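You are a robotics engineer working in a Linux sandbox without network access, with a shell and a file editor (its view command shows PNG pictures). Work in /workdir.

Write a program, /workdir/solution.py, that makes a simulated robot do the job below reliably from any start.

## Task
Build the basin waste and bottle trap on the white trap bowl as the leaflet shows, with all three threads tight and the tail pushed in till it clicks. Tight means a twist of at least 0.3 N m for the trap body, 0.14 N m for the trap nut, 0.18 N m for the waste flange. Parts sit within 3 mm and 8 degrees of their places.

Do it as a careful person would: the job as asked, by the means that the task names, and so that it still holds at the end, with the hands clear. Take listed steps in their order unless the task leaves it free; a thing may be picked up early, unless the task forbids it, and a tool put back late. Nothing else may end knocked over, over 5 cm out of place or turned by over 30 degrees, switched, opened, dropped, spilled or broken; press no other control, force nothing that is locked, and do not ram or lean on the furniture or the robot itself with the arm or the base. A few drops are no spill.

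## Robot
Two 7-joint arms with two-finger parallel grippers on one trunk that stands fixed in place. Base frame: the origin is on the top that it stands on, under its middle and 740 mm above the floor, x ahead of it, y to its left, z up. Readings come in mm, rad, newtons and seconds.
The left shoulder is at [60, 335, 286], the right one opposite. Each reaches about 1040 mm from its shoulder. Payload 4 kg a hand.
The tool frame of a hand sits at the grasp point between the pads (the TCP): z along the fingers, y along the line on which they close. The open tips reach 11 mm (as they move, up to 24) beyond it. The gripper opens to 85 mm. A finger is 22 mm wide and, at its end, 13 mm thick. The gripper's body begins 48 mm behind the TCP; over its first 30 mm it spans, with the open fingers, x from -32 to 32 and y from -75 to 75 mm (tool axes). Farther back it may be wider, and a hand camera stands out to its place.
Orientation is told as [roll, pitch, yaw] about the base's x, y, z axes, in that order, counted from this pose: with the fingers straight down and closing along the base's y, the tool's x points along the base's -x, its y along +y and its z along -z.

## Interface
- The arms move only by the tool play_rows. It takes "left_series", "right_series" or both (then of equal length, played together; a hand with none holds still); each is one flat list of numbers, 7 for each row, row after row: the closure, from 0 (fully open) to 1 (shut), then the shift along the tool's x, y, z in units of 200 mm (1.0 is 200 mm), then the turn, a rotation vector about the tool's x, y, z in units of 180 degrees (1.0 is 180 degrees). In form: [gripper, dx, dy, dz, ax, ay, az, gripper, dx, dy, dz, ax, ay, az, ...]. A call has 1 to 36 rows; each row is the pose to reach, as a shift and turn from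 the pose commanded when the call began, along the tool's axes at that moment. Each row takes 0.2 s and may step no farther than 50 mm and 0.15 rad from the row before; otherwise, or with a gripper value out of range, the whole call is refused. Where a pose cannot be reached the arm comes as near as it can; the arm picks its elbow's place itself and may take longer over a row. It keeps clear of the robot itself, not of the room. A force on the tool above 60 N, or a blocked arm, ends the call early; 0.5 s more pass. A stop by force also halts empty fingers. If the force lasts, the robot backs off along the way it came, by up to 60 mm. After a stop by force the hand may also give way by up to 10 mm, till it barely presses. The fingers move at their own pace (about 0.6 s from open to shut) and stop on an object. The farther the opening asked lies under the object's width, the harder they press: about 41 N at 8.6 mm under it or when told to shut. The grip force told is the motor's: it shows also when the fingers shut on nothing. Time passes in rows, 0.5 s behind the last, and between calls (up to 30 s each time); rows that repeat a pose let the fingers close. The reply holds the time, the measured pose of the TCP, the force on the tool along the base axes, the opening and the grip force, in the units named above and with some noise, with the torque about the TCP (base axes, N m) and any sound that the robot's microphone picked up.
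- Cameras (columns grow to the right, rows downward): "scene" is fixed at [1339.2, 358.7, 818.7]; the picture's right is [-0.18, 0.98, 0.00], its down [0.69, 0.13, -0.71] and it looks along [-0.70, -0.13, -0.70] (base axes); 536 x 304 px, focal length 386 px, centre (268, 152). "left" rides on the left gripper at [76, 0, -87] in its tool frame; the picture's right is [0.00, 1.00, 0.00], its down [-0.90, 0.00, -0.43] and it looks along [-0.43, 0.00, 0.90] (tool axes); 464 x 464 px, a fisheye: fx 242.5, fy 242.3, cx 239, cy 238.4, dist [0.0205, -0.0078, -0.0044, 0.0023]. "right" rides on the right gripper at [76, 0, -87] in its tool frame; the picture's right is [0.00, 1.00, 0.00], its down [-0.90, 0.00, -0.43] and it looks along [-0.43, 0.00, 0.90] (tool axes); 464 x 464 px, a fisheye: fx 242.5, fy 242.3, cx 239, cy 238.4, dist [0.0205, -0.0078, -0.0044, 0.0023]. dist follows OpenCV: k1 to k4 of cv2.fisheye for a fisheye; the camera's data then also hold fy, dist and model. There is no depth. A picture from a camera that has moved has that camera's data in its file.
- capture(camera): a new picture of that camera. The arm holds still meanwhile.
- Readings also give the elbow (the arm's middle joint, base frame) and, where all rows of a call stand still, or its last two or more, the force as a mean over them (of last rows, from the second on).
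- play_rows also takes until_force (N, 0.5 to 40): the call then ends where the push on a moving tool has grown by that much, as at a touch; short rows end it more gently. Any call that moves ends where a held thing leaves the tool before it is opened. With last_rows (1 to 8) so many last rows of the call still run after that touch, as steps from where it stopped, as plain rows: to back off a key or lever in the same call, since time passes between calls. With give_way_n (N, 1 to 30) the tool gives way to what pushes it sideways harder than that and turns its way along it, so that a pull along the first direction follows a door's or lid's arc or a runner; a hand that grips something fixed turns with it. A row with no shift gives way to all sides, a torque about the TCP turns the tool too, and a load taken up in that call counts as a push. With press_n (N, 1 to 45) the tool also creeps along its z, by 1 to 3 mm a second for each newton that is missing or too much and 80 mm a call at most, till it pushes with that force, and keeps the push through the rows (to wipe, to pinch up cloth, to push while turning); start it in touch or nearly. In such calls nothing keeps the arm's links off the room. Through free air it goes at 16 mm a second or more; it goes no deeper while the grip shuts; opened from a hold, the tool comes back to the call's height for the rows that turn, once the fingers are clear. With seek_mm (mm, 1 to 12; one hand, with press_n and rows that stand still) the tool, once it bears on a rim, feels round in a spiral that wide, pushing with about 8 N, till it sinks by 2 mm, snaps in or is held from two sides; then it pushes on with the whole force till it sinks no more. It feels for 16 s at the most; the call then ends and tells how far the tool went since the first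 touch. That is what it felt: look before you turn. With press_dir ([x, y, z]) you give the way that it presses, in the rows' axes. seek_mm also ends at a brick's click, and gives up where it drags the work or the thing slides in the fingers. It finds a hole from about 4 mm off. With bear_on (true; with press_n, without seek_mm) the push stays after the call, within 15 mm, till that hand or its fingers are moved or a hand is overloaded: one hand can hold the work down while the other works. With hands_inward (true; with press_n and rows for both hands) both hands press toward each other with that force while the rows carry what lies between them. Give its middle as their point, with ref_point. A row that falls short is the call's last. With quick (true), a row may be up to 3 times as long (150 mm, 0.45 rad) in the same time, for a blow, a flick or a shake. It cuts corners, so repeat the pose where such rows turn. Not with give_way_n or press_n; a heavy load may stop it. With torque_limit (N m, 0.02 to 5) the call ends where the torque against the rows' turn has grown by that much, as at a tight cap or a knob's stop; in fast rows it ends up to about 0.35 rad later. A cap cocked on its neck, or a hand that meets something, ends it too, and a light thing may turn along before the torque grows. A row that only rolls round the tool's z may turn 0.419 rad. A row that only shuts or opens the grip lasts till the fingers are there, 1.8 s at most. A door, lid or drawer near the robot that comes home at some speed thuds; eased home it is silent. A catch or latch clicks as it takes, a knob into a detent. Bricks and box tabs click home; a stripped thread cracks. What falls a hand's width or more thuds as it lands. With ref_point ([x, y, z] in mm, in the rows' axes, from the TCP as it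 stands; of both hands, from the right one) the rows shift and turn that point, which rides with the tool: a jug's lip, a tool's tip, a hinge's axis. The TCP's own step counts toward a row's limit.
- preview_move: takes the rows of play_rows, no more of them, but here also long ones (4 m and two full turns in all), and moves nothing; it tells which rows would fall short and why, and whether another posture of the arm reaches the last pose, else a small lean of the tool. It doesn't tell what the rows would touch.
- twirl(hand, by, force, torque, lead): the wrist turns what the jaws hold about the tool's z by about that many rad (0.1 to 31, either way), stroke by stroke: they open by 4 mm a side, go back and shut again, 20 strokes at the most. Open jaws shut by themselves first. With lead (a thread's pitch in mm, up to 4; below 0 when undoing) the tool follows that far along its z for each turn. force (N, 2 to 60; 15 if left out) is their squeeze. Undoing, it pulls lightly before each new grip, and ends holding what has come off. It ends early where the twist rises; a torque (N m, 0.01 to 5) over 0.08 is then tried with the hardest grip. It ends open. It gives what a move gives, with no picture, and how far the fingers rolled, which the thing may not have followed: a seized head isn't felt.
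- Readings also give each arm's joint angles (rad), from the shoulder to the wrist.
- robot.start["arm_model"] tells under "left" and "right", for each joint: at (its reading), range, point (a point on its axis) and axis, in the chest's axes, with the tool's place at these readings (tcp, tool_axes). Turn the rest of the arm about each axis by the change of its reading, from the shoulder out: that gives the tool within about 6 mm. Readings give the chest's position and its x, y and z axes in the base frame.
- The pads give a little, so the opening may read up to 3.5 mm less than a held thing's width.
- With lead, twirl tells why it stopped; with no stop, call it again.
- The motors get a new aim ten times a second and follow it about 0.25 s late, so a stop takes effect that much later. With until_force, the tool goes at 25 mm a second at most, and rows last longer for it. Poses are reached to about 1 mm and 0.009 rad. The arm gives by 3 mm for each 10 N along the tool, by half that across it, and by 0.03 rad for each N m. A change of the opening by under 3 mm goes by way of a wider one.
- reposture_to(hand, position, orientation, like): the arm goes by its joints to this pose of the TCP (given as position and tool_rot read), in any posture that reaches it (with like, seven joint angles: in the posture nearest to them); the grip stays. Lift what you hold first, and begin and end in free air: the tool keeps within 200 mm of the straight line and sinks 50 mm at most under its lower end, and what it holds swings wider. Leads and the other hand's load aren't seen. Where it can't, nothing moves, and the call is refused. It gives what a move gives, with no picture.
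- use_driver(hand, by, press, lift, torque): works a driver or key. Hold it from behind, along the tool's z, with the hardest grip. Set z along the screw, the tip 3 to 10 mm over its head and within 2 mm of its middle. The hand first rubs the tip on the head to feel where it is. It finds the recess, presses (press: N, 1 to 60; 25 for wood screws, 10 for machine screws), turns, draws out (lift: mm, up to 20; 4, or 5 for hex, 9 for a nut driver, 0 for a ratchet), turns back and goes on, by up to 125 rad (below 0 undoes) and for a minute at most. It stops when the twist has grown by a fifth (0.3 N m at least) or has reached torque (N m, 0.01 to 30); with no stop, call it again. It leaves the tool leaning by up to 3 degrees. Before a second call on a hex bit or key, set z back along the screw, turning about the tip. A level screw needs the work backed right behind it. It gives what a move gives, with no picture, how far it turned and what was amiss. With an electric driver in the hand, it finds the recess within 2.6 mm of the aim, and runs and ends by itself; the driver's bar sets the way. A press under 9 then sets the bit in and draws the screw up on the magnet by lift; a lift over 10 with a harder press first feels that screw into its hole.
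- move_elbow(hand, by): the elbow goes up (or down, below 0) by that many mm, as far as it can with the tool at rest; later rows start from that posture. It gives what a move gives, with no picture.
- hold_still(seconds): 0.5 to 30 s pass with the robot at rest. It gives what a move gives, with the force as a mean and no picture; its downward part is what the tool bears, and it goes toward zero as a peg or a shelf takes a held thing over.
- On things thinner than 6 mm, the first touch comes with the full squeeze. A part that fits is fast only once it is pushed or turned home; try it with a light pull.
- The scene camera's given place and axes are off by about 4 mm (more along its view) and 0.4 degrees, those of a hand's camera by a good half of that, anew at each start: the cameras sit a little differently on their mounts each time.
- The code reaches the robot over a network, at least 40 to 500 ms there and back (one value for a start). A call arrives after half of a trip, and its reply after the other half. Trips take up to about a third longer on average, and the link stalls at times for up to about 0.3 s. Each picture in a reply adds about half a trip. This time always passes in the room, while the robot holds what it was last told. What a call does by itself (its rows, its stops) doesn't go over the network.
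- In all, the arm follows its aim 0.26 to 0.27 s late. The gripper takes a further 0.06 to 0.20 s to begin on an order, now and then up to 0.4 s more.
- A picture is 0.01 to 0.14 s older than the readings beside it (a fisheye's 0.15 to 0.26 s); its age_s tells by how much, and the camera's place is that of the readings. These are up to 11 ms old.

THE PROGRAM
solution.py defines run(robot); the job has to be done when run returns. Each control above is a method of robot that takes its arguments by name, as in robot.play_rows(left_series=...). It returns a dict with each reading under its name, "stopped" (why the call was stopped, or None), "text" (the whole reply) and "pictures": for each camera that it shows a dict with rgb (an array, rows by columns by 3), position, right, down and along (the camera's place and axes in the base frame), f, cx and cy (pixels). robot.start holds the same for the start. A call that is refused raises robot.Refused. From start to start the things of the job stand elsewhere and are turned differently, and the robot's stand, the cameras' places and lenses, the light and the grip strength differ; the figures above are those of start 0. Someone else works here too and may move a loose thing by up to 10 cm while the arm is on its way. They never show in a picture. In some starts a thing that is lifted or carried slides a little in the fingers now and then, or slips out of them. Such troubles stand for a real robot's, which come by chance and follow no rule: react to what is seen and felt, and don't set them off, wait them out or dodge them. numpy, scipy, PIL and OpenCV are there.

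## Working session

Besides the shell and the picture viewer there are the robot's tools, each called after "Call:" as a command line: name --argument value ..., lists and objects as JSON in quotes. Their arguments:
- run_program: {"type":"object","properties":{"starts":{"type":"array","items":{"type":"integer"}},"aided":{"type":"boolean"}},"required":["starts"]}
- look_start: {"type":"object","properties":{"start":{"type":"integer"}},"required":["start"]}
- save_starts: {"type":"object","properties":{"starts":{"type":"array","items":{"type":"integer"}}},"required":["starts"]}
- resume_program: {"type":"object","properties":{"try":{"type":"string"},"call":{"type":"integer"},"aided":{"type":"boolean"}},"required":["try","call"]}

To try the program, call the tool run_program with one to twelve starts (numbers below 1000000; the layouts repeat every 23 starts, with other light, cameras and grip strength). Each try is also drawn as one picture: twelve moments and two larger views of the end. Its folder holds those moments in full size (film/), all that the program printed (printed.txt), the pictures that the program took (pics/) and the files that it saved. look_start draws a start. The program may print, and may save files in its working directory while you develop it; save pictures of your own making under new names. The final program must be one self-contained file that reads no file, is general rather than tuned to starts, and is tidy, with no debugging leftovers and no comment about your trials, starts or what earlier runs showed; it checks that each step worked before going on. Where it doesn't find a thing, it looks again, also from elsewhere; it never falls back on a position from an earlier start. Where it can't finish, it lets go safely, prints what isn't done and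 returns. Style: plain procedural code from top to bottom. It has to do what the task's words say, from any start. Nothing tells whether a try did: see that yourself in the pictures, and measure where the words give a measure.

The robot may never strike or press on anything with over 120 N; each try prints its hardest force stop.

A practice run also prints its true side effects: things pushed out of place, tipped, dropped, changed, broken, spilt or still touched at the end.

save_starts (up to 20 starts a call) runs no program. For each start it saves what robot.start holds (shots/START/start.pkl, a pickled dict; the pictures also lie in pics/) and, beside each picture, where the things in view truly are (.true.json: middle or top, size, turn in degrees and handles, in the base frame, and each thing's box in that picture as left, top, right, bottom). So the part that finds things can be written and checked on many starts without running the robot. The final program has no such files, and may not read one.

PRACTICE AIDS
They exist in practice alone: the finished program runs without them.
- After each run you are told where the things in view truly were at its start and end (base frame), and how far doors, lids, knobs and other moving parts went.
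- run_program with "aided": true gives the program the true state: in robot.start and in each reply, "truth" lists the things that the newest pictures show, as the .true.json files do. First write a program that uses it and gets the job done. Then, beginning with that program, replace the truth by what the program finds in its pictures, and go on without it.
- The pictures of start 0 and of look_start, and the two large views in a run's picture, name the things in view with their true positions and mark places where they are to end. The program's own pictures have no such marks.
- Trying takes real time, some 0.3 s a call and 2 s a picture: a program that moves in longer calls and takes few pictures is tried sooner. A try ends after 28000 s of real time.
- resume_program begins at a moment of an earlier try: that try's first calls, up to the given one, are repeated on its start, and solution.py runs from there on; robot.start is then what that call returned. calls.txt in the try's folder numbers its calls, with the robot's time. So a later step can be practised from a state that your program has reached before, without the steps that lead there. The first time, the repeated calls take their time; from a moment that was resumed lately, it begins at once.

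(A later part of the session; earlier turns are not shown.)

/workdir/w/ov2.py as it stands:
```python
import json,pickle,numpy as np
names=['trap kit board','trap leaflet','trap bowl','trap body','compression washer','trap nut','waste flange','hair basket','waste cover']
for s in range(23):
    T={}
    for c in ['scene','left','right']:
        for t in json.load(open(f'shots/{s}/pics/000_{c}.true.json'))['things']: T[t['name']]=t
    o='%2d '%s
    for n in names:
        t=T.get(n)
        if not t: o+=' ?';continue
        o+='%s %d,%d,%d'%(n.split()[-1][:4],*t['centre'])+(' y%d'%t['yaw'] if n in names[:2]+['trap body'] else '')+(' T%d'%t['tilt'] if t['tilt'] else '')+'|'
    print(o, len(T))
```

```bash
cd /workdir && cat w/shapes.py && cat w/vision.py && cat w/dv.py && cat w/dev.py
```

```text
# Sections of the parts as (radius, height above the foot) corners, in mm.
PROFILE = {
    "bowl": [(0, 0), (27.7, 0), (27.7, 45.7), (24.1, 45.7), (24.1, 59.7), (21, 59.7), (21, 4), (0, 4)],
    "seal": [(23.8, 1), (27.5, 1), (27.5, 3), (23.8, 3)],
    "tube": [(12, 0), (14, 0), (14, 90), (12, 90)],
    "body": [(24.1, 0), (28.2, 0), (28.2, 13.3), (25.5, 13.3), (25.5, 59), (22, 62), (22, 77.5), (17.7, 77.5),
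             (17.7, 54), (14.5, 54), (14.5, 46), (21, 44), (21, 14), (24.1, 14)],
    "outlet": [(13, 18), (16, 18), (16, 40), (18, 40), (18, 50), (13, 50)],
    "washer": [(16, 1), (18, 1), (19, 7), (16, 8)],
    "nut": [(22.5, 0), (26.2, 0), (26.2, 20.3), (16.3, 20.3), (16.3, 18), (22.5, 17)],
    "tail": [(13.2, 0), (15.8, 0), (16, 63), (26.3, 71), (26.5, 75.5), (18.6, 75.5), (18.6, 81), (16.2, 80.5),
             (16.5, 68), (13, 68)],
    "gasket": [(19.5, 0.5), (26.5, 0.5), (26.5, 4.5), (19.5, 4.5)],
    "flange": [(13.3, 0), (16, 0), (16, 11), (28.7, 11.5), (28.8, 17), (16, 17), (15.8, 15), (13.3, 14.5)],
    "basket": [(0, 0), (12.3, 0), (12.3, 17), (15.2, 17), (15.2, 19), (10.5, 19), (10.5, 2), (4, 2), (4, 42), (0, 42)],
    "cover": [(4.5, 0), (7.4, 0), (7.4, 15), (23.2, 15), (23.4, 21.3), (0, 26), (0, 15), (4.5, 15)],
}
OUTLET_HEIGHT = 30.0
BOARD = np.array([165.0, 117.5, 14.0])
PEGS = [(-120.2, -77.8, 26.5, 24), (-128.7, 72.1, 14, 24), (48.1, -77.8, 25, 24), (108.9, 72.1, 16, 24),
        (-20.5, -6.4, 19, 28), (60.8, -5.7, 11, 31)]
LEAFLET = np.array([210.0, 193.0, 265.0])


CAMERA_PLACE = np.array([76.0, 0.0, -87.0])
CAMERA_AXES = np.array([[0, 1, 0], [-0.9028, 0, -0.4301], [-0.4301, 0, 0.9028]]).T


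def hand_boxes(width):
    """The gripper as boxes (low corner, high corner) in the tool frame."""
    half, tip = width / 2, tip_reach(width)
    side = [((-11, half, tip - 38), (11, half + 13, tip)),
            ((-20, half, tip - 56), (20, half + 20, tip - 36)),
            ((-15, half + 10, tip - 58), (15, min(half + 40, 76), tip - 38)),
            ((-20, min(half, 12 + half * 0.3), -62), (20, 76, tip - 52))]
    side += [((a[0], -b[1], a[2]), (b[0], -a[1], b[2])) for a, b in side]
    return np.array(side + [((-20, -45, -80), (20, 45, -50)), ((-38, -45, -300), (38, 45, -72))], float)


def behind_hand(rays, width):
    """Which of these points, given from the camera in tool axes, the gripper hides."""
    boxes = hand_boxes(width)
    rays = rays[:, None] + 1e-9
    a, b = (boxes[:, 0] - 1.5 - CAMERA_PLACE) / rays, (boxes[:, 1] + 1.5 - CAMERA_PLACE) / rays
    enter, leave = np.minimum(a, b).max(2), np.maximum(a, b).min(2)
    return ((enter < leave) & (enter < 1) & (leave > 0)).any(1)


def view_of(picture, width):
    """A hand camera's picture with its lens, its pose and its field of edge directions."""
    view = dict(picture, image=picture["rgb"].astype(np.float32), width=width)
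    u, _, v = np.linalg.svd(np.stack([picture[k] for k in ("right", "down", "along")], 1))
    view["axes"] = u @ v
    x, y = np.meshgrid(*[np.arange(1.5, n, 4) for n in picture["rgb"].shape[1::-1]])
    x, y = (x.ravel() - view["cx"]) / view["f"], (y.ravel() - view["cy"]) / view["f"]
    angle = np.hypot(x, y) + 1e-9
    rays = np.c_[x * np.sin(angle) / angle, y * np.sin(angle) / angle, np.cos(angle)] @ CAMERA_AXES.T
    clear = (angle < 1.0) & ~behind_hand(rays * 1000, width)
    clear = cv2.resize(clear.reshape(len(picture["rgb"]) // 4, -1).astype(np.float32), picture["rgb"].shape[1::-1])
    clear[:3] = clear[-3:] = clear[:, :3] = clear[:, -3:] = 0
    smooth = cv2.GaussianBlur(view["image"], (0, 0), 0.7)
    gx, gy = cv2.Sobel(smooth, -1, 1, 0) / 8, cv2.Sobel(smooth, -1, 0, 1) / 8
    xx, yy, xy = (gx * gx).sum(2), (gy * gy).sum(2), (gx * gy).sum(2)
    field = np.dstack([xx - yy, 2 * xy]) * (clear / (xx + yy + 12 ** 2))[..., None]
    view["field"] = np.dstack([cv2.GaussianBlur(field, (0, 0), 1.0), clear])
    return view


def look():
    picture = S["robot"].capture(camera="left")["pictures"]["left"]
    return view_of(picture, S["now"]["left_width"])


def eye_of(view):
    return view["position"] + view["axes"] @ S["mount"][:3]


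def project(view, points):
    local = (points - eye_of(view)) @ (view["axes"] @ S["mount turn"])
    radius = np.hypot(local[..., 0], local[..., 1]) + 1e-9
    angle = np.arctan2(radius, local[..., 2])
    k, square = view["dist"], angle * angle
    scale = angle * (1 + square * (k[0] + square * (k[1] + square * (k[2] + square * k[3])))) / radius
    return local[..., :2] * scale[..., None] * [view["f"], view["fy"]] + [view["cx"], view["cy"]]


def set_mount(mount):
    """The camera's error on its mount: shift in mm and turn in hundredths of a rad, in the camera's axes."""
    S["mount"], S["mount turn"] = mount, turn(mount[3:] / 100)


def sample(image, pixels):
    flat = pixels.reshape(-1, 2).astype(np.float32)
    count = len(flat)
    flat = np.resize(flat, (count // 256 + 1, 256, 2))
    values = cv2.remap(image, flat, None, cv2.INTER_LINEAR, borderMode=cv2.BORDER_REPLICATE)
    return values.reshape(-1, *image.shape[2:])[:count].reshape(*pixels.shape[:-1], *image.shape[2:])


def in_sight(view, points):
    pixels = project(view, points)
    good = (pixels > 4).all(1) & (pixels < np.array(view["image"].shape[1::-1]) - 5).all(1)
    good &= np.hypot(*(pixels - [view["cx"], view["cy"]]).T) < view["f"]
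    return good & ~behind_hand((points - view["position"]) @ view["axes"] @ CAMERA_AXES.T, view["width"])


def pieces(name, foot, axes):
    """The solids of revolution that make up a part."""
    solids = [(name, foot, axes)]
    if name == "body":
        solids.append(("outlet", foot + axes[:, 2] * OUTLET_HEIGHT, axes[:, [1, 2, 0]]))
    return solids


@lru_cache(None)
def extent(name):
    return np.max(PROFILE[name], 0)


def middle(name, foot, axes):
    return foot + axes[:, 2] * (extent(name)[1] / 2 if name in PROFILE else 0)


@lru_cache(None)
def section(name):
    grid = np.zeros((400, 130), np.uint8)
    corners = np.array(PROFILE[name], float)
    corners[corners[:, 0] == 0, 0] = -1
    cv2.fillPoly(grid, [np.round((corners + [0, 1]) * 4 * 16).astype(np.int32)], 1, shift=4)
    return cv2.erode(grid, np.ones((3, 3), np.uint8)) > 0


def hidden(eye, points, solids):
    steps = np.r_[0.8:12:0.8, 12:130:1.6]
    rays = eye - points
    rays /= np.linalg.norm(rays, axis=1, keepdims=True)
    blocked = np.zeros(len(points), bool)
    for name, foot, axes in solids:
        local = ((points - foot) @ axes)[:, None] + (rays @ axes)[:, None] * steps[:, None]
        column = np.minimum(np.hypot(local[..., 0], local[..., 1]) * 4 + 0.5, 129).astype(int)
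        row = np.clip(local[..., 2] * 4 + 4.5, 0, 399).astype(int)
        blocked |= section(name)[row, column].any(1)
    return blocked


def contours(name, foot, axes, eye, spacing):
    """Rows (point, tangent, weight, corner) on the rims and side lines of one solid that face the eye."""
    local = (eye - foot) @ axes
    far, toward = np.hypot(local[0], local[1]) + 1e-6, np.arctan2(local[1], local[0])
    corners = np.array(PROFILE[name], float)
    sides = np.roll(corners, -1, 0) - corners
    lengths = np.linalg.norm(sides, axis=1)
    normals = sides[:, ::-1] * [1, -1] / lengths[:, None]
    rows = []
    for k, (r, z) in enumerate(corners):
        if r > 0:
            count = max(int(2 * np.pi * r / spacing), 8)
            a = np.arange(count) * 2 * np.pi / count
            front = [n[0] * (far * np.cos(a) - r) + n[1] * (local[2] - z) > 0 for n in (normals[k - 1], normals[k])]
            convex = sides[k - 1, 0] * sides[k, 1] - sides[k - 1, 1] * sides[k, 0] > 0
            weight = np.where(front[0] & front[1], 0.4 if convex else 0.15, (front[0] | front[1]) * 1.0 * convex)
            a = a + toward
            rows.append(np.c_[r * np.cos(a), r * np.sin(a), z + 0 * a, -np.sin(a), np.cos(a), 0 * a, weight, k + 0 * a])
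        if normals[k, 0] > 0.5 and lengths[k] > max(spacing, 4):
            cosine = (r - normals[k, 1] * (local[2] - z) / normals[k, 0]) / far
            count = int(lengths[k] / spacing)
            radii, heights = (corners[k] + sides[k] * (np.arange(count)[:, None] + 0.5) / count).T
            for a in (toward + sign * np.arccos(cosine) for sign in (-1, 1) if abs(cosine) < 0.9):
                along = np.r_[sides[k, 0] * np.cos(a), sides[k, 0] * np.sin(a), sides[k, 1]] / lengths[k]
                rows.append(np.c_[radii * np.cos(a), radii * np.sin(a), heights, np.tile([*along, 1, k + 0.5], (count, 1))])
    rows = np.vstack(rows)
    rows = rows[rows[:, 6] > 0]
    return np.c_[foot + rows[:, :3] @ axes.T, rows[:, 3:6] @ axes.T, rows[:, 6], rows[:, 7] + 100 * (name == "outlet")]


@lru_cache(20000)
def seen_from(name, azimuth, elevation, distance, spacing):
    """The visible outline of a part in its own frame."""
    solids = pieces(name, np.zeros(3), np.eye(3))
    eye = middle(*solids[0]) + distance * (heading(azimuth) * np.cos(elevation) + UP * np.sin(elevation))
    rows = np.vstack([contours(*solid, eye, spacing) for solid in solids])
    return rows[~hidden(eye, rows[:, :3], solids)]


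@lru_cache(None)
def wire(name):
    """The edges of the board or the leaflet as rows like those of an outline."""
    x, y, z = BOARD if name == "board" else LEAFLET
    if name == "board":
        lines = [np.array([(x, y, z), (-x, y, z), (-x, -y, z), (x, -y, z), (x, y, z)])]
        lines += [np.array([[u, v, top] + radius * heading(a) for a in np.linspace(0, 2 * np.pi, 17)])
                  for u, v, radius, top in PEGS[4:]]
    else:
        lines = [np.array([(-x, y / 2, z / 2), (-x, 0, 0), (x, 0, 0), (x, y / 2, z / 2)])]
    rows = []
    for line in lines:
        for a, b in zip(line, line[1:]):
            count = int(np.linalg.norm(b - a) / 8) + 1
            rows += [[*(a + (b - a) * (k + 0.5) / count), *unit(b - a), 1, 0] for k in range(count)]
    return np.array(rows)


def outline(view, name, foot, axes, spacing=2.5):
    """Points, tangents, weights and corner numbers of the edges that a thing shows to this view."""
    if name in PROFILE:
        ray = (eye_of(view) - middle(name, foot, axes)) @ axes
        distance, azimuth, step = np.linalg.norm(ray), np.arctan2(ray[1], ray[0]), spacing / 70
        own = round(azimuth / step / 2) * step * 2 if name == "body" else 0.0
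        rows = seen_from(name, own, round(np.arcsin(ray[2] / distance) / step) * step,
                         np.exp(round(np.log(distance) / step / 3) * step * 3), spacing)
        axes = axes if name == "body" else axes @ cv2.Rodrigues(UP * azimuth)[0]
    else:
        rows = wire(name)
    return foot + rows[:, :3] @ axes.T, rows[:, 3:6] @ axes.T, rows[:, 6], rows[:, 7]


def visible_outline(view, name, foot, axes, others=()):
    edges = outline(view, name, foot, axes)
    keep = in_sight(view, edges[0])
    solids = [solid for other in others for solid in pieces(*other)]
    if solids:
        keep[keep] = ~hidden(eye_of(view), edges[0][keep], solids)
    return [values[keep] for values in edges]


def image_motion(view, points, tangents):
    """Pixels of outline points, their motion for a mm along each base axis, and the outline's normals there."""
    pixels = project(view, points + np.array([[0, 0, 0], [0.1, 0, 0], [0, 0.1, 0], [0, 0, 0.1]])[:, None])
    motion = (pixels[1:] - pixels[0]) * 10
    along = np.einsum("kni,nk->ni", motion, tangents)
    along /= np.linalg.norm(along, axis=1, keepdims=True) + 1e-9
    return pixels[0], motion, along[:, ::-1] * [1, -1]


def find_edges(view, pixels, normals, reach):
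    """For each outline point the nearest strong image edge across it: its offset and how clear it is (0 to 1)."""
    steps = np.arange(-reach - 1.5, reach + 1.6, 0.5)
    along = normals[:, ::-1] * [1, -1]
    grid = (pixels[:, None] + normals[:, None] * steps[:, None])[None] + along[:, None] * np.array([-1.3, 0, 1.3])[:, None, None, None]
    strips = sample(view["image"], grid)
    colours = strips.mean(0)
    slope = np.linalg.norm(colours[:, 3:] - colours[:, :-3], axis=2) / 1.5
    steps = steps[3:] - 0.75
    inner = slope[:, 1:-1]
    peaks = (inner >= slope[:, :-2]) & (inner > slope[:, 2:])
    merit = peaks * np.sqrt(inner) * np.exp(-0.5 * (steps[1:-1] / (0.7 * reach)) ** 2)
    best, each = merit.argmax(1) + 1, np.arange(len(pixels))
    low, mid, high = slope[each, best - 1], slope[each, best], slope[each, best + 1]
    offset = steps[best] + 0.25 * np.clip((high - low) / np.maximum(2 * mid - low - high, 1e-6), -1, 1)
    askew = np.linalg.norm(strips[2, each, best + 1] - strips[0, each, best + 1], axis=1) / 2.6
    return offset, (merit.max(1) > 0) * mid ** 2 / (mid ** 2 + 4 * askew ** 2 + 10 ** 2)


def equations(name, foot, axes, views, reach, others=()):
    """Normal equations that move a thing (6) and the camera's mount (6) onto the edges in the views."""
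    matrix, vector = np.zeros((12, 12)), np.zeros(12)
    for view in views:
        points, tangents, weights, _ = visible_outline(view, name, foot, axes, others)
        if len(points) < 8:
            continue
        pixels, motion, normals = image_motion(view, points, tangents)
        offsets, clearness = find_edges(view, pixels, normals, reach)
        weights = weights * clearness / (1 + (offsets / (0.45 * reach)) ** 2) ** 2
        slope = np.einsum("kni,ni->nk", motion, normals)
        rows = np.c_[slope, np.cross(points - middle(name, foot, axes), slope) / 100,
                     -slope @ view["axes"], -np.cross(points - eye_of(view), slope) @ view["axes"] / 100]
        matrix += rows.T @ (rows * weights[:, None])
        vector += rows.T @ (weights * offsets)
    return matrix, vector


def with_prior(name, start, foot, axes, freedom, matrix, vector):
    """Add to the equations how far (mm, hundredths of a rad, in its own axes) a thing may be from where it began."""
    frame = np.kron(np.eye(2), start[1])
    stiffness = frame @ np.diag(1 / np.array(freedom, float) ** 2) @ frame.T
    moved = np.r_[middle(name, foot, axes) - middle(name, *start), turn_of(axes @ start[1].T) * 100]
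    return matrix[:6, :6] + stiffness, vector[:6] - stiffness @ moved


def stepped(name, foot, axes, step):
    turned = turn(step[3:] / 100) @ axes
    return middle(name, foot, axes) + step[:3] - middle(name, 0, turned), turned


def fit(name, foot, axes, views, freedom, reaches=(5, 4, 3, 2.5, 2, 2), others=()):
    """The pose near this one at which the thing's outline lies on the edges in the views."""
    start = foot, axes
    for reach in reaches:
        system = with_prior(name, start, foot, axes, freedom, *equations(name, foot, axes, views, reach, others))
        foot, axes = stepped(name, foot, axes, 1.3 * np.linalg.solve(*system))
    return foot, axes


def calibrate(sightings, reaches):
    """Fit the camera's mount together with things (name, foot, axes, views, freedom) seen from several sides."""
    poses = [sighting[1:3] for sighting in sightings]
    stiffness = np.diag(1 / np.array([1.5, 1.5, 3, 0.4, 0.4, 0.4]) ** 2)
    for reach in reaches:
        total, pull, blocks = stiffness.copy(), -stiffness @ S["mount"], []
        for (name, *start, views, freedom), current in zip(sightings, poses):
            matrix, vector = equations(name, *current, views, reach)
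            own, own_pull = with_prior(name, start, *current, freedom, matrix, vector)
            block = np.linalg.solve(own, np.c_[matrix[:6, 6:], own_pull])
            total += matrix[6:, 6:] - matrix[6:, :6] @ block[:, :6]
            pull += vector[6:] - matrix[6:, :6] @ block[:, 6]
            blocks.append(block)
        step = np.linalg.solve(total, pull)
        set_mount(S["mount"] + 1.3 * step)
        poses = [stepped(sighting[0], *current, 1.3 * (block[:, 6] - block[:, :6] @ step))
                 for sighting, current, block in zip(sightings, poses, blocks)]
    return poses


def support(name, foot, axes, views, others=()):
    """The share of the thing's outline that lies on clear edges in the views."""
    found = total = 0
    for view in views:
        points, tangents, weights, _ = visible_outline(view, name, foot, axes, others)
        if len(points) >= 8:
            pixels, _, normals = image_motion(view, points, tangents)
            offsets, clearness = find_edges(view, pixels, normals, 2)
            found += weights @ (clearness * np.exp(-offsets ** 2 / 1.3))
            total += weights.sum()
    return found / (total + 10)
import pickle,glob,json,sys,time,os
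os.environ['OMP_NUM_THREADS']=os.environ['OPENBLAS_NUM_THREADS']='1'
from PIL import Image
for f in ('motion','shapes','vision','search','plan'):
    if os.path.exists(f'/workdir/w/{f}.py'): exec(compile(open(f'/workdir/w/{f}.py').read(),f'/workdir/w/{f}.py','exec'))
cv2.setNumThreads(1)
np.set_printoptions(precision=2,suppress=True,linewidth=200)
set_mount(np.zeros(6))
_d=pickle.load(open('/workdir/shots/0/start.pkl','rb')); S['chest']=np.array(_d['chest position']); S['model']={h:{k:np.array(v) for k,v in _d['arm_model'][h].items()} for h in('left','right')}
NAMES='bowl seal tube body washer nut tail gasket flange basket cover'.split()
def load(fn):
    d=pickle.load(open(fn,'rb'))
    if isinstance(d,dict): d=(d,{},None)
    v=view_of(d[0],d[1].get('left_width',85) if isinstance(d[1],dict) else 85); v['now']=d[1]; v['truth']={t['name'].split()[-1]:t for t in (d[2] if len(d)>2 and d[2] else [])}; return v
def crop(v,c,half=40,N=330,things=(),others=()):
    c=np.array(c,float); px=project(v,c); eye=eye_of(v); s=half/np.linalg.norm(c-eye)*v['f']*1.05; k=N/(2*s)
    M=np.array([[k,0,N/2-k*px[0]],[0,k,N/2-k*px[1]]]); im=cv2.warpAffine(v['rgb'],M,(N,N),flags=cv2.INTER_CUBIC)
    for t in things:
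        P,T,W,_=visible_outline(v,*t,others=others)
        for p,w in zip(project(v,P),W): cv2.circle(im,tuple(np.round((M@[*p,1])*16).astype(int)),14,(255,0,255) if w==1 else (0,200,0),-1,cv2.LINE_AA,4)
    return im
def sheet(ims,n,fn='/workdir/w/a.png'):
    ims=list(ims)
    while len(ims)%n: ims.append(ims[0]*0)
    Image.fromarray(np.vstack([np.hstack(ims[i:i+n]) for i in range(0,len(ims),n)])).save(fn)
def truth(s):
    T={}
    for c in('scene','left','right'):
        for t in json.load(open(f'/workdir/shots/{s%23}/pics/000_{c}.true.json'))['things']: T[t['name'].split()[-1]]=t
    if 'board' not in T: T['board']=dict(centre=[553,350,16],yaw=46,size=[330,235,31],tilt=0,foot_top_z=[0,31])
    return T
def tpose(n,t):
    R=turn(UP*np.radians(t['yaw'])); c=np.array(t['centre'],float)
    f=c-UP*t['size'][2]/2-(n=='body')*11*R[:,0]-(n=='leaflet')*96.5*R[:,1]
    if not t['tilt']: f[2]=t['foot_top_z'][0]
    return f,R
import pickle
def dinit(robot):
    S.update(robot=robot,now=dict(robot.start),closure={h:0. for h in('left','right')},chest=np.array(robot.start['chest position']),T={})
    m=robot.start.get('arm_model') or pickle.loads(MODEL)
    S['model']={h:{k:np.array(v) for k,v in m[h].items()} for h in m}
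    for h in('left','right'):
        if robot.start[h+'_finger_force']>5: S['closure'][h]=1.
        else: S['closure'][h]=float(np.clip(1-robot.start[h+'_width']/85.3,0,1))
    tr(robot.start)
    np.set_printoptions(precision=2,suppress=True,linewidth=200)
def log(*a):
    with open('log.txt','a') as f: print(*a,file=f)
def tr(r):
    for t in r.get('truth') or []: S['T'][t['name'].split()[-1]]=t
def snap(c,name=None):
    r=S['robot'].capture(camera=c); tr(r); pic=r['pictures'][c]
    if name: pickle.dump((pic,{k:v for k,v in S['now'].items() if k not in('pictures','arm_model','truth')},r.get('truth')),open(name+'.pkl','wb'))
    return pic
def say(tag,h='left'):
    n=S['now']; extra=[l for l in n['text'].split('\n') if not l.startswith(('time_s','left_','right_','chest','left joints','right joints'))]
    log('%6.1f'%n['time_s'],tag,n[h+'_position'],n[h+'_tool_rot'],'F',n[h+'_force'],'M',n[h+'_wrist_torque'],'w',n[h+'_width'],n[h+'_finger_force'],'|'.join(extra).replace('; the commanded pose now lies on the row\'s line, as far along as the tool got','').replace('the force on the tool changed by as much as was asked','touch'))
def tru(*names):
    snap('scene')
    for n in names:
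        t=S['T'][n]; log('     TRUE',n,t['centre'],'yaw',t['yaw'],'tilt',t['tilt'],t['foot_top_z'])
def side(az,tilt):
    z=heading(az)*np.cos(tilt)-UP*np.sin(tilt); y=heading(az-np.pi/2); return np.stack([np.cross(y,z),y,z],1)
MODEL=b'\x80\x04\x95\xad\x06\x00\x00\x00\x00\x00\x00}\x94(\x8c\x04left\x94}\x94(\x8c\x02at\x94]\x94(G\xbf\xb5\xb6\xc3v\x0b\xf5\xd8G?\xc5>\xd5\'\xe5!WG?\xdb\xf8L\xadW\xbc\x7fG?\xfa\x11r\xef\n\xe56G\xbf\xb2E\xf5\xad\x96\xa6\xa0G?\xf5\xccc\xf1A \\G\xc0\x04\xe1\xea5\x93_\xc4e\x8c\x05range\x94]\x94(]\x94(G\xc0\x08oD\x91)\x88\x90G@\x08oD\x91)\x88\x90e]\x94(G\xc0\x01\x97\xc6\xfb\xd2s\xd6G@\x01\x97\xc6\xfb\xd2s\xd6e]\x94(G\xc0\x08oD\x91)\x88\x90G@\x08oD\x91)\x88\x90e]\x94(G?\xa1\xdf\xb98\x9bR\x00G@\x04>\xef^\xc8\x0cte]\x94(G\xc0\x08oD\x91)\x88\x90G@\x08oD\x91)\x88\x90e]\x94(G\xc0\x00V\x19\x11H\xfd\xa0G@\x00V\x19\x11H\xfd\xa0e]\x94(G\xc0\x08oD\x91)\x88\x90G@\x08oD\x91)\x88\x90ee\x8c\x05point\x94]\x94(]\x94(G@N\x00\x00\x00\x00\x00\x00G@t\xa0\x00\x00\x00\x00\x00G\xc0`\t\x99\x99\x99\x99\x9ae]\x94(G@M\xc0\x00\x00\x00\x00\x00G@t\xf6fffffG\x00\x00\x00\x00\x00\x00\x00\x00e]\x94(G@WffffffG@u\x8b33333G@i\xf0\x00\x00\x00\x00\x00e]\x94(G@`l\xcc\xcc\xcc\xcc\xcdG@ua\x99\x99\x99\x99\x9aG@y\xe9\x99\x99\x99\x99\x9ae]\x94(G@sd\xcc\xcc\xcc\xcc\xcdG@{~fffffG@w0\x00\x00\x00\x00\x00e]\x94(G@x\xfc\xcc\xcc\xcc\xcc\xcdG@~\xc333333G@u\xd1\x99\x99\x99\x99\x9ae]\x94(G@x\xfc\xcc\xcc\xcc\xcc\xcdG@~\xc1\x99\x99\x99\x99\x9aG@f\xb333333ee\x8c\x04axis\x94]\x94(]\x94(G\x00\x00\x00\x00\x00\x00\x00\x00G\x00\x00\x00\x00\x00\x00\x00\x00G\xbf\xf0\x00\x00\x00\x00\x00\x00e]\x94(G\xbf\xb5\xae\xe61\xf8\xa0\x90G?\xef\xe2\x82@\xb7\x804G\x00\x00\x00\x00\x00\x00\x00\x00e]\x94(G?\xc5\x11\x9c\xe0u\xf6\xfdG?\x8c\xac\x081&\xe9yG?\xef\x8f\xc5\x04\x81o\x00e]\x94(G\xbf\xdf\x88e\x94\xafO\x0eG?\xeb\xc1\xbd\xa5\x11\x9c\xe0G?\xb1\xe4\xf7e\xfd\x8a\xdbe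]\x94(G?\xea\xfd!\xff.H\xe9G?\xdf\xbb/\xecV\xd5\xd0G\xbf\xca~\xf9\xdb"\xd0\xe5e]\x94(G\xbf\xe06\xe2\xeb\x1cC-G?\xeb\x96R\xbd<6\x11G?\x1a6\xe2\xeb\x1cC-e]\x94(G\xbf\x1a6\xe2\xeb\x1cC-G\x00\x00\x00\x00\x00\x00\x00\x00G\xbf\xf0\x00\x00\x00\x00\x00\x00ee\x8c\x06slides\x94]\x94(\x89\x89\x89\x89\x89\x89\x89e\x8c\x03tcp\x94]\x94(G@x\xfc\xcc\xcc\xcc\xcc\xcdG@~\xc1\x99\x99\x99\x99\x9aG@C\xcc\xcc\xcc\xcc\xcc\xcde\x8c\ttool_axes\x94]\x94(]\x94(G\xbf\xf0\x00\x00\x00\x00\x00\x00G\x00\x00\x00\x00\x00\x00\x00\x00G?\x1a6\xe2\xeb\x1cC-e]\x94(G\x00\x00\x00\x00\x00\x00\x00\x00G?\xf0\x00\x00\x00\x00\x00\x00G\x00\x00\x00\x00\x00\x00\x00\x00e]\x94(G\xbf\x1a6\xe2\xeb\x1cC-G\x00\x00\x00\x00\x00\x00\x00\x00G\xbf\xf0\x00\x00\x00\x00\x00\x00eeu\x8c\x05right\x94}\x94(h\x03]\x94(G?\xe7E\xe0\xb4\xe1\x1d\xbdG?\xe1\xce\x1cX%[\x03G?\xf2\xbf\xbb\xd7\xb2\x03\x1dG?\xfaB\x11\x87\xe7\xc0nG\xbf\xe0\xef\n\xe56P\x1eG?\xf4\xd7\xe6p\xe2\xc1+G\xc0\x04\xd7\x8dO\xdf;deh\x05]\x94(]\x94(G\xc0\x08oD\x91)\x88\x90G@\x08oD\x91)\x88\x90e]\x94(G\xc0\x01\x97\xc6\xfb\xd2s\xd6G@\x01\x97\xc6\xfb\xd2s\xd6e]\x94(G\xc0\x08oD\x91)\x88\x90G@\x08oD\x91)\x88\x90e]\x94(G?\xa1\xdf\xb98\x9bR\x00G@\x04>\xef^\xc8\x0cte]\x94(G\xc0\x08oD\x91)\x88\x90G@\x08oD\x91)\x88\x90e]\x94(G\xc0\x00V\x19\x11H\xfd\xa0G@\x00V\x19\x11H\xfd\xa0e]\x94(G\xc0\x08oD\x91)\x88\x90G@\x08oD\x91)\x88\x90eeh\x0e]\x94(]\x94(G@N\x00\x00\x00\x00\x00\x00G\xc0t\xa0\x00\x00\x00\x00\x00G\xc0`\t\x99\x99\x99\x99\x9ae]\x94(G@O\xcc\xcc\xcc\xcc\xcc\xcdG\xc0t\xe0\x00\x00\x00\x00\x00G\x00\x00\x00\x00\x00\x00\x00\x00e]\x94(G@b\xd9\x99\x99\x99\x99\x9aG\xc0p\x8efffffG@fVfffffe]\x94(G@m|\xcc\xcc\xcc\xcc\xcdG\xc0g<\xcc\xcc\xcc\xcc\xcdG@v#33333e]\x94(G@y\xac\xcc\xcc\xcc\xcc\xcdG\xc0q\xb6fffffG@r\x80\x00\x00\x00\x00\x00e]\x94(G@\x7f+33333G\xc0t\xf6fffffG@p\xc0\x00\x00\x00\x00\x00e]\x94(G@\x7f.fffffG\xc0t\xf333333G@Y&fffffeeh\x17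]\x94(]\x94(G\x00\x00\x00\x00\x00\x00\x00\x00G\x00\x00\x00\x00\x00\x00\x00\x00G?\xf0\x00\x00\x00\x00\x00\x00e]\x94(G\xbf\xe5F\n\xa6L/\x83G?\xe7\xe7l\x8bC\x95\x81G\x00\x00\x00\x00\x00\x00\x00\x00e]\x94(G\xbf\xd9?|\xed\x91hsG\xbf\xd6xl"h\t\xd5G\xbf\xeb,\xa5zxl"e]\x94(G?\xd4\xe0u\xf6\xfd!\xffG?\xe9\xee\xcb\xfb\x15\xb5tG\xbf\xdf$tS\x8e\xf3Me]\x94(G\xbf\xea\x88\xcep:\xfb\x7fG?\xdf\x85\x1e\xb8Q\xeb\x85G?\xd0\xeaJ\x8c\x15L\x98e]\x94(G?\xe0W\xa7\x86\xc2&\x81G?\xeb\x83{J#9\xc1G?*6\xe2\xeb\x1cC-e]\x94(G\xbfF\xf0\x06\x8d\xb8\xba\xc7G?\x1a6\xe2\xeb\x1cC-G?\xf0\x00\x00\x00\x00\x00\x00eeh ]\x94(\x89\x89\x89\x89\x89\x89\x89eh"]\x94(G@\x7f0\x00\x00\x00\x00\x00G\xc0t\xf4\xcc\xcc\xcc\xcc\xcdG\xc0D\xc0\x00\x00\x00\x00\x00eh$]\x94(]\x94(G\xbf\xf0\x00\x00\x00\x00\x00\x00G\xbf:6\xe2\xeb\x1cC-G\xbfF\xf0\x06\x8d\xb8\xba\xc7e]\x94(G\xbf:6\xe2\xeb\x1cC-G?\xf0\x00\x00\x00\x00\x00\x00G\xbf\x1a6\xe2\xeb\x1cC-e]\x94(G?F\xf0\x06\x8d\xb8\xba\xc7G\xbf\x1a6\xe2\xeb\x1cC-G\xbf\xf0\x00\x00\x00\x00\x00\x00eeuu.'
```

```bash
cd /workdir && cat w/t9.py && python3 w/ov2.py && cat w/aid0.py w/aid.py && ls runs && ls runs/018_start35 runs/017_start6 | head -150
```

```text
exec(open('w/dv.py').read())
# profile refinement over many starts
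import copy
base={n:np.array(p,float) for n,p in PROFILE.items()}
D={}
for s in range(35,47):
    T=truth(s); sv=[load(f'runs/018_start{s}/sv{k}.pkl') for k in range(9)]; cl={n:[load(f'runs/018_start{s}/{n}{k}.pkl') for k in (0,1)] for n in NAMES}
    al=[v for n in cl for v in cl[n]]; sg=[]
    for n in NAMES+['board']:
        if T[n]['tilt']: continue
        f,R=tpose(n,T[n]); m=middle(n,f,R)
        vs=sv if n=='board' else sorted([v for v in al if in_sight(v,m[None])[0]],key=lambda v:np.linalg.norm(v['position']-m))[:6]+[v for v in sv if in_sight(v,m[None])[0] and np.linalg.norm(v['position']-m)<380]
        sg.append([n,f,R,vs,[2,2,.03,.05,.05,5]])
    set_mount(np.zeros(6)); poses=calibrate(sg,(5,4,3,3,2.5,2,2)); D[s]=[sg,poses,S['mount']]
    print(s,S['mount'],np.mean([p[0]-g[1] for g,p in zip(sg,poses)],0),np.std([p[0]-g[1] for g,p in zip(sg,poses)],0),flush=True)
for it in range(7):
    H={n:np.zeros((2*len(p)+1,)*2) for n,p in PROFILE.items()}; b={n:np.zeros(2*len(p)+1) for n,p in PROFILE.items()}; sup={}
    for s,(sg,poses,m) in D.items():
        set_mount(m)
        for g,p in zip(sg,poses): g[1]=p[0]*[1,1,0]+g[1]*UP; g[2]=tool(yaw_of(p[1]@TOOL_DOWN))@TOOL_DOWN
        poses=calibrate(sg,(2.5,)); D[s][1:]=poses,S['mount']
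        for (n,_,_,vs,_),(f,R) in zip(sg,poses):
            if n=='board': continue
            sup.setdefault(n,[]).append(support(n,f,R,vs[:2]))
            for v in vs:
                P,Tn,W,G=visible_outline(v,n,f,R)
                if len(P)<8: continue
                px,mo,N=image_motion(v,P,Tn); off,cle=find_edges(v,px,N,2.5); w=W*cle/(1+(off/1.)**2)**2; sl=np.einsum('kni,ni->nk',mo,N)
                for nm,ff,RR in pieces(n,f,R):
                    k=(G>=100)==(nm=='outlet'); L=(P[k]-ff)@RR; g=sl[k]@RR; gr=(g[:,:2]*L[:,:2]).sum(1)/np.hypot(L[:,0],L[:,1]); gg=G[k]%100; m_=len(PROFILE[nm]); J=np.zeros((k.sum(),2*m_+1)); e=np.arange(k.sum()); i0=gg.astype(int); side=gg!=i0
                    J[e,2*i0]=np.where(side,gr/2,gr); J[e,2*i0+1]=np.where(side,0,g[:,2]); J[e,2*((i0+1)%m_)]+=side*gr/2
                    if nm=='outlet': J[:,-1]=sl[k]@R[:,2]
                    H[nm]+=J.T@(J*w[k,None]); b[nm]+=J.T@(w*off)[k]
    for n in PROFILE:
        d=np.r_[(np.array(PROFILE[n])-base[n]).ravel(),0]; K=np.eye(len(d))*60
        x=1.3*np.linalg.solve(H[n]+K,b[n]-K@d); PROFILE[n]=[tuple(c) for c in np.array(PROFILE[n])+x[:-1].reshape(-1,2)]
        if n=='outlet': OUTLET_HEIGHT+=x[-1]
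    for f in (section,seen_from,extent): f.cache_clear()
    print(it,{n:round(float(np.mean(v)),2) for n,v in sup.items()},flush=True)
for n in PROFILE: print(n,[tuple(round(float(x),1) for x in c) for c in PROFILE[n]])
print(OUTLET_HEIGHT)
pickle.dump((PROFILE,OUTLET_HEIGHT,{s:(d[2],{g[0]:p for g,p in zip(d[0],d[1])}) for s,d in D.items()}),open('w/cal.pkl','wb'))
 0 boar 550,356,16 y45|leaf 452,630,133 y42|bowl 863,496,30|body 685,270,39 y60|wash 528,160,13 T31|nut 437,251,25|flan 675,511,9|bask 726,603,21|cove 500,404,27| 13
 1 boar 550,356,16 y45|leaf 474,625,133 y42|bowl 870,527,30|body 644,541,45 y-57 T16|wash 486,165,12 T25|nut 645,212,11|flan 477,392,23|bask 736,588,21|cove 463,280,27| 13
 2 boar 550,356,16 y45|leaf 480,648,133 y48|bowl 878,479,30|body 478,386,53 y45|wash 352,336,13 T29|nut 415,213,11|flan 540,337,26|bask 611,218,21|cove 724,453,13| 13
 3 boar 550,356,16 y45|leaf 477,681,133 y53|bowl 703,592,30|body 459,152,39 y-29|wash 762,496,5|nut 693,252,11|flan 346,342,10 T6|bask 804,575,21|cove 622,551,13| 13
 4 boar 550,356,16 y45|leaf 542,686,133 y46|bowl 836,551,30|body 499,390,53 y-115|wash 610,191,5|nut 574,281,25|flan 389,240,9|bask 684,278,21|cove 726,368,27| 13
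 5 boar 550,356,16 y45|leaf 421,609,133 y42|bowl 774,480,30|body 470,154,39 y118|wash 493,462,19|nut 345,293,18 T17|flan 489,296,23|bask 741,304,21|cove 438,395,27| 13
 6 boar 550,356,16 y45|leaf 413,552,133 y43|bowl 690,254,30|body 687,521,39 y41|wash 506,428,19|nut 541,122,11|flan 399,187,9|bask 789,392,21|cove 497,345,27| 13
 7 boar 550,366,16 y44|leaf 488,651,133 y44|bowl 805,610,30|body 479,398,53 y44|wash 680,504,5|nut 369,247,11|flan 552,159,9|bask 755,446,21|cove 717,308,13| 13
 8 boar 550,356,16 y45|leaf 465,654,133 y45|bowl 658,573,30|body 542,113,39 y-40|wash 422,384,19|nut 355,255,11|flan 767,331,9|bask 798,461,21|cove 501,451,27| 13
 9 boar 550,356,16 y45|leaf 505,734,133 y42|bowl 767,472,30|body 507,428,53 y-77|wash 328,317,5|nut 596,168,11|flan 706,597,9|bask 427,201,21|cove 755,337,13| 13
10 boar 550,356,16 y45|leaf 485,634,133 y44|bowl 706,272,30|body 518,404,53 y167|wash 701,483,5|nut 349,375,11|flan 743,407,18 T43|bask 685,564,21|cove 336,269,13| 13
11 boar 545,346,16 y44|leaf 501,711,133 y49|bowl 821,517,30|body 474,378,53 y44|wash 460,136,5|nut 707,441,19 T20|flan 542,290,24 T5|bask 782,388,21|cove 638,581,13| 13
12 boar 550,356,16 y45|leaf 542,687,133 y45|bowl 708,600,30|body 478,386,53 y45|wash 664,507,5|nut 360,269,11|flan 618,180,9|bask 736,425,21|cove 818,572,13| 13
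13 boar 550,356,16 y45|leaf 415,603,133 y43|bowl 804,672,30|body 488,408,53 y-132|wash 699,457,13 T29|nut 364,247,11|flan 640,219,9|bask 493,142,21|cove 769,328,13| 13
14 boar 544,370,16 y43|leaf 480,706,133 y41|bowl 819,504,30|body 465,142,39 y-73|wash 455,282,19|nut 390,241,11|flan 513,393,24 T4|bask 721,518,21|cove 715,315,13| 13
15 boar 541,358,16 y47|leaf 501,726,133 y49|bowl 700,583,30|body 754,462,26 y-40 T94|wash 644,244,5|nut 457,379,25|flan 785,532,9|bask 693,282,21|cove 541,142,13| 13
16 boar 585,391,16 y45|leaf 486,712,133 y48|bowl 821,598,30|body 536,456,53 y-137|wash 729,609,5|nut 496,211,18 T16|flan 369,401,9|bask 451,250,21|cove 594,194,13| 13
17 boar 550,356,16 y45|leaf 419,607,133 y37|bowl 726,601,30|body 325,156,25 y-76 T93|wash 661,516,5|nut 521,388,25|flan 574,284,23|bask 830,504,21|cove 684,282,13| 13
18  ?leaf 486,648,133 y45|bowl 806,550,30|body 697,574,39 y-101|wash 558,155,5|nut 758,357,18 T17|flan 320,335,9|bask 625,202,21|cove 739,446,13| 12
19 boar 550,356,16 y45|leaf 421,648,133 y48|bowl 730,517,30|body 694,270,39 y-48|wash 661,590,5|nut 326,364,11|flan 540,337,26|bask 579,177,21|cove 742,329,13| 13
20 boar 550,356,16 y45|leaf 482,672,133 y45|bowl 709,539,30|body 503,430,53 y22|wash 360,240,5|nut 583,281,25|flan 722,405,23|bask 734,299,21|cove 754,622,13| 13
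21 boar 550,356,16 y45|leaf 444,611,133 y39|bowl 826,482,30|body 326,302,39 y147|wash 631,249,12 T25|nut 746,305,11|flan 549,130,9|bask 776,430,16 T82|cove 658,528,13| 13
22 boar 550,356,16 y45|leaf 472,685,133 y51|bowl 857,512,30|body 707,495,39 y60|wash 620,201,5|nut 427,168,11|flan 348,368,9|bask 687,260,21|cove 741,394,27| 13
B=np.array([410.,30,0]); YB=np.radians(170)
def apick(n,tipz,w,yaw,back=UP,tag=None):
    c=np.array(S['T'][n]['centre'],float)-(n=='body')*11*heading(np.radians(S['T'][n]['yaw'])); R=tool(yaw,back); g=(np.array([c[0],c[1],tipz]) if tag is None else c+back*tipz)+back*tip_reach(w)
    p=pose()[0]; S['closure']['left']=1-min(85,w+22)/85.3
    H=max(p[2],170)
    travel([([p[0],p[1],H],None),([*(g+back*70)[:2],H],R),(g+back*70,R)]); snap('left',n+'_pre')
    move(g+back*15,R); settle(g+back*15,R); move(g,R,pace=5,until_force=10); say(n+' down')
    jaws(0); say(n+' shut'); snap('left',n+'_shut')
    shift(UP*25,pace=8); say(n+' lifted'); snap('left',n+'_held')
    return g
def stage0():
    move([520,330,330]); p=np.array([600,380,300.]); R=tool(np.pi); reposture('left',p,R,left_posture(p,R))
    c=np.array(S['T']['bowl']['centre']); az=np.arctan2(c[1]-335,c[0]-60)
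    for t in np.arange(0,0.9,0.05):
        back=UP*np.cos(t)-heading(az)*np.sin(t); R=tool(np.pi+az,back)
        if left_posture(c+UP*70,R) is not None and left_posture(c,R) is not None: break
    print('tilt',t)
    g=apick('bowl',25,55,np.pi+az,back)
    off=g-[c[0],c[1],0]; Q=turn(UP*(np.radians(-41)-az)); R2=Q@R
    travel([(g+UP*100,R),([650,400,200],R),(B+Q@off+UP*150,R2),(B+Q@off+UP*8,R2)]); move(B+Q@off-UP*3,R2,pace=2,until_force=4); say('bowl down')
    jaws(85); shift(-R2[:,2]*90); tru('bowl')

def stage1():
    tru('bowl'); move(B+[-20,90,260],tool(np.radians(200)))
    Rr=side(np.radians(128),np.radians(13)); g=np.array(S['T']['bowl']['centre'],float)*[1,1,0]+UP*27-heading(np.radians(128))*7
    p=g-Rr[:,2]*90+UP*110
    q=inverse('right',p,Rr,[0.03,1.34,-0.28,1.49,2.16,-1.27,-0.43]); print(q)
    reposture('right',p,Rr,q); say('right rep','right')
    move(g-Rr[:,2]*70+UP*10,Rr,'right'); move(g-Rr[:,2]*70,Rr,'right',pace=5,until_force=10);say('right low','right'); snap('right','r_pre')
    move(g,Rr,'right',pace=5,until_force=10); say('right in','right')
    jaws(0,'right'); say('right shut','right'); snap('right','r_hold'); tru('bowl')
    for k,(d,y) in enumerate([([0,0,130],170),([0,0,130],260)]):
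        move(B+d,tool(np.radians(y))); say('over'); snap('left','bowl_over%d'%k)
def axis(): return np.array(S['T']['bowl']['centre'],float)*[1,1,0]
def aplace(n,z0,z1,force=5,H=200,yaw=None,off=0):
    R=tool(YB if yaw is None else yaw); p=pose()[0]; A=axis()+off; H=max(H,z0+20)
    travel([([p[0],p[1],H],None),(A+UP*H,R),(A+UP*z0,R)]); settle(A+UP*z0,R); say(n+' above'); snap('left',n+'_above'); snap('right',n+'_aboveR')
    move(A+UP*z1,R,pace=2,until_force=force); say(n+' in'); snap('right',n+'_inR'); tru(n,'bowl')
def seek(n,f=10,mm=3):
    play('left',[pose()]*3,press_n=f,seek_mm=mm); say(n+' seek'); tru(n)
def let(n,w,up=50):
    jaws(w); shift(UP*up,pace=15); tru(n,'bowl'); snap('left',n+'_done'); snap('right',n+'_doneR')

def tw(n,by,**kw):
    call('twirl',hand='left',by=by,**kw); say(n+' twirl'); print('       R',S['now']['right_force'],S['now']['right_wrist_torque']); tru(n,'bowl')
V=[(430,340,250,135,0),(600,440,250,135,0),(730,540,230,135,.35),(760,540,230,215,.45),(640,380,230,225,.1),(640,260,230,300,0),(460,230,230,225,0),(420,70,230,225,0),(380,130,230,135,0)]
N='tube seal body washer nut tail gasket flange basket cover bowl'.split()
def still(): play('left',[pose()]*1)
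def run(robot):
    dinit(robot); p=pose()[0]
    travel([([p[0],p[1],max(p[2],330)],None),([480,330,330],None)]); p=np.array([480,330,300.]); R=tool(np.radians(135)); reposture('left',p,R,left_posture(p,R)); say('rep')
    for k,(x,y,z,yaw,t) in enumerate(V):
        az=np.arctan2(y-335,x-60); R=tool(np.radians(yaw),UP*np.cos(t)-heading(az)*np.sin(t))
        move([x,y,z],R); still(); say('v'); snap('left','sv%d'%k)
    T=dict(S['T']); sg=1
    for n in sorted(N,key=lambda n:T[n]['centre'][0]+T[n]['centre'][1]):
        c=np.array(T[n]['centre'],float); az=np.arctan2(c[1]-335,c[0]-60); h=max(T[n]['foot_top_z'][1]+60,135)-c[2]
        for k,dy in enumerate((-1.0*sg,1.0*sg)):
            for t in np.arange(0,.7,.1):
                back=UP*np.cos(t)-heading(az)*np.sin(t); R=tool(az+np.pi+dy,back); p=c+back*h/back[2]
                if left_posture(p,R) is not None: break
            else: R=tool(az+np.pi+dy); p=c+UP*(h+30)
            q=pose()[0]; H=max(q[2],p[2],150)
            travel([(p,R)] if k else [([q[0],q[1],H],None),([p[0],p[1],H],R),(p,R)]); still(); say(n); snap('left',n+str(k))
        sg=-sg
002_start1
004_start0
005_start0
006_start0
007_start0
008_start0
009_start0
010_start4
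011_start0
012_start0
013_start0
014_start0
015_start0
016_start23
016_start24
016_start25
016_start26
016_start27
016_start28
016_start29
016_start30
016_start31
016_start32
016_start33
016_start34
017_start6
017_start7
017_start8
017_start9
018_start35
018_start36
018_start37
018_start38
018_start39
018_start40
018_start41
018_start42
018_start43
018_start44
018_start45
018_start46
runs/017_start6:
basket_above.pkl
basket_aboveR.pkl
basket_done.pkl
basket_doneR.pkl
basket_held.pkl
basket_inR.pkl
basket_pre.pkl
basket_shut.pkl
body_above.pkl
body_aboveR.pkl
body_done.pkl
body_done2.pkl
body_doneR.pkl
body_held.pkl
body_inR.pkl
body_pre.pkl
body_shut.pkl
bowl_held.pkl
bowl_over0.pkl
bowl_over1.pkl
bowl_pre.pkl
bowl_shut.pkl
calls.txt
cover_above.pkl
cover_aboveR.pkl
cover_done.pkl
cover_doneR.pkl
cover_held.pkl
cover_inR.pkl
cover_pre.pkl
cover_shut.pkl
endR.pkl
film
film.png
flange_above.pkl
flange_aboveR.pkl
flange_done.pkl
flange_done2.pkl
flange_doneR.pkl
flange_held.pkl
flange_inR.pkl
flange_pre.pkl
flange_shut.pkl
gasket_above.pkl
gasket_aboveR.pkl
gasket_done.pkl
gasket_doneR.pkl
gasket_held.pkl
gasket_inR.pkl
gasket_pre.pkl
gasket_shut.pkl
log.txt
nut_above.pkl
nut_aboveR.pkl
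nut_done.pkl
nut_done2.pkl
nut_doneR.pkl
nut_held.pkl
nut_inR.pkl
nut_pre.pkl
nut_shut.pkl
pics
printed.txt
r_hold.pkl
r_pre.pkl
seal_above.pkl
seal_aboveR.pkl
seal_done.pkl
seal_doneR.pkl
seal_held.pkl
seal_inR.pkl
seal_pre.pkl
seal_shut.pkl
solution.py
tail_above.pkl
tail_aboveR.pkl
tail_done.pkl
tail_doneR.pkl
tail_held.pkl
tail_inR.pkl
tail_pre.pkl
tail_shut.pkl
tube_above.pkl
tube_aboveR.pkl
tube_done.pkl
tube_doneR.pkl
tube_held.pkl
tube_inR.pkl
tube_pre.pkl
tube_shut.pkl
washer_above.pkl
washer_aboveR.pkl
washer_done.pkl
washer_doneR.pkl
washer_held.pkl
washer_inR.pkl
washer_pre.pkl
washer_shut.pkl

runs/018_start35:
basket0.pkl
basket1.pkl
body0.pkl
body1.pkl
bowl0.pkl
bowl1.pkl
calls.txt
cover0.pkl
cover1.pkl
film
film.png
flange0.pkl
flange1.pkl
gasket0.pkl
gasket1.pkl
log.txt
nut0.pkl
nut1.pkl
pics
printed.txt
seal0.pkl
seal1.pkl
solution.py
sv0.pkl
sv1.pkl
sv2.pkl
sv3.pkl
sv4.pkl
sv5.pkl
sv6.pkl
sv7.pkl
sv8.pkl
tail0.pkl
tail1.pkl
tube0.pkl
tube1.pkl
washer0.pkl
washer1.pkl
```

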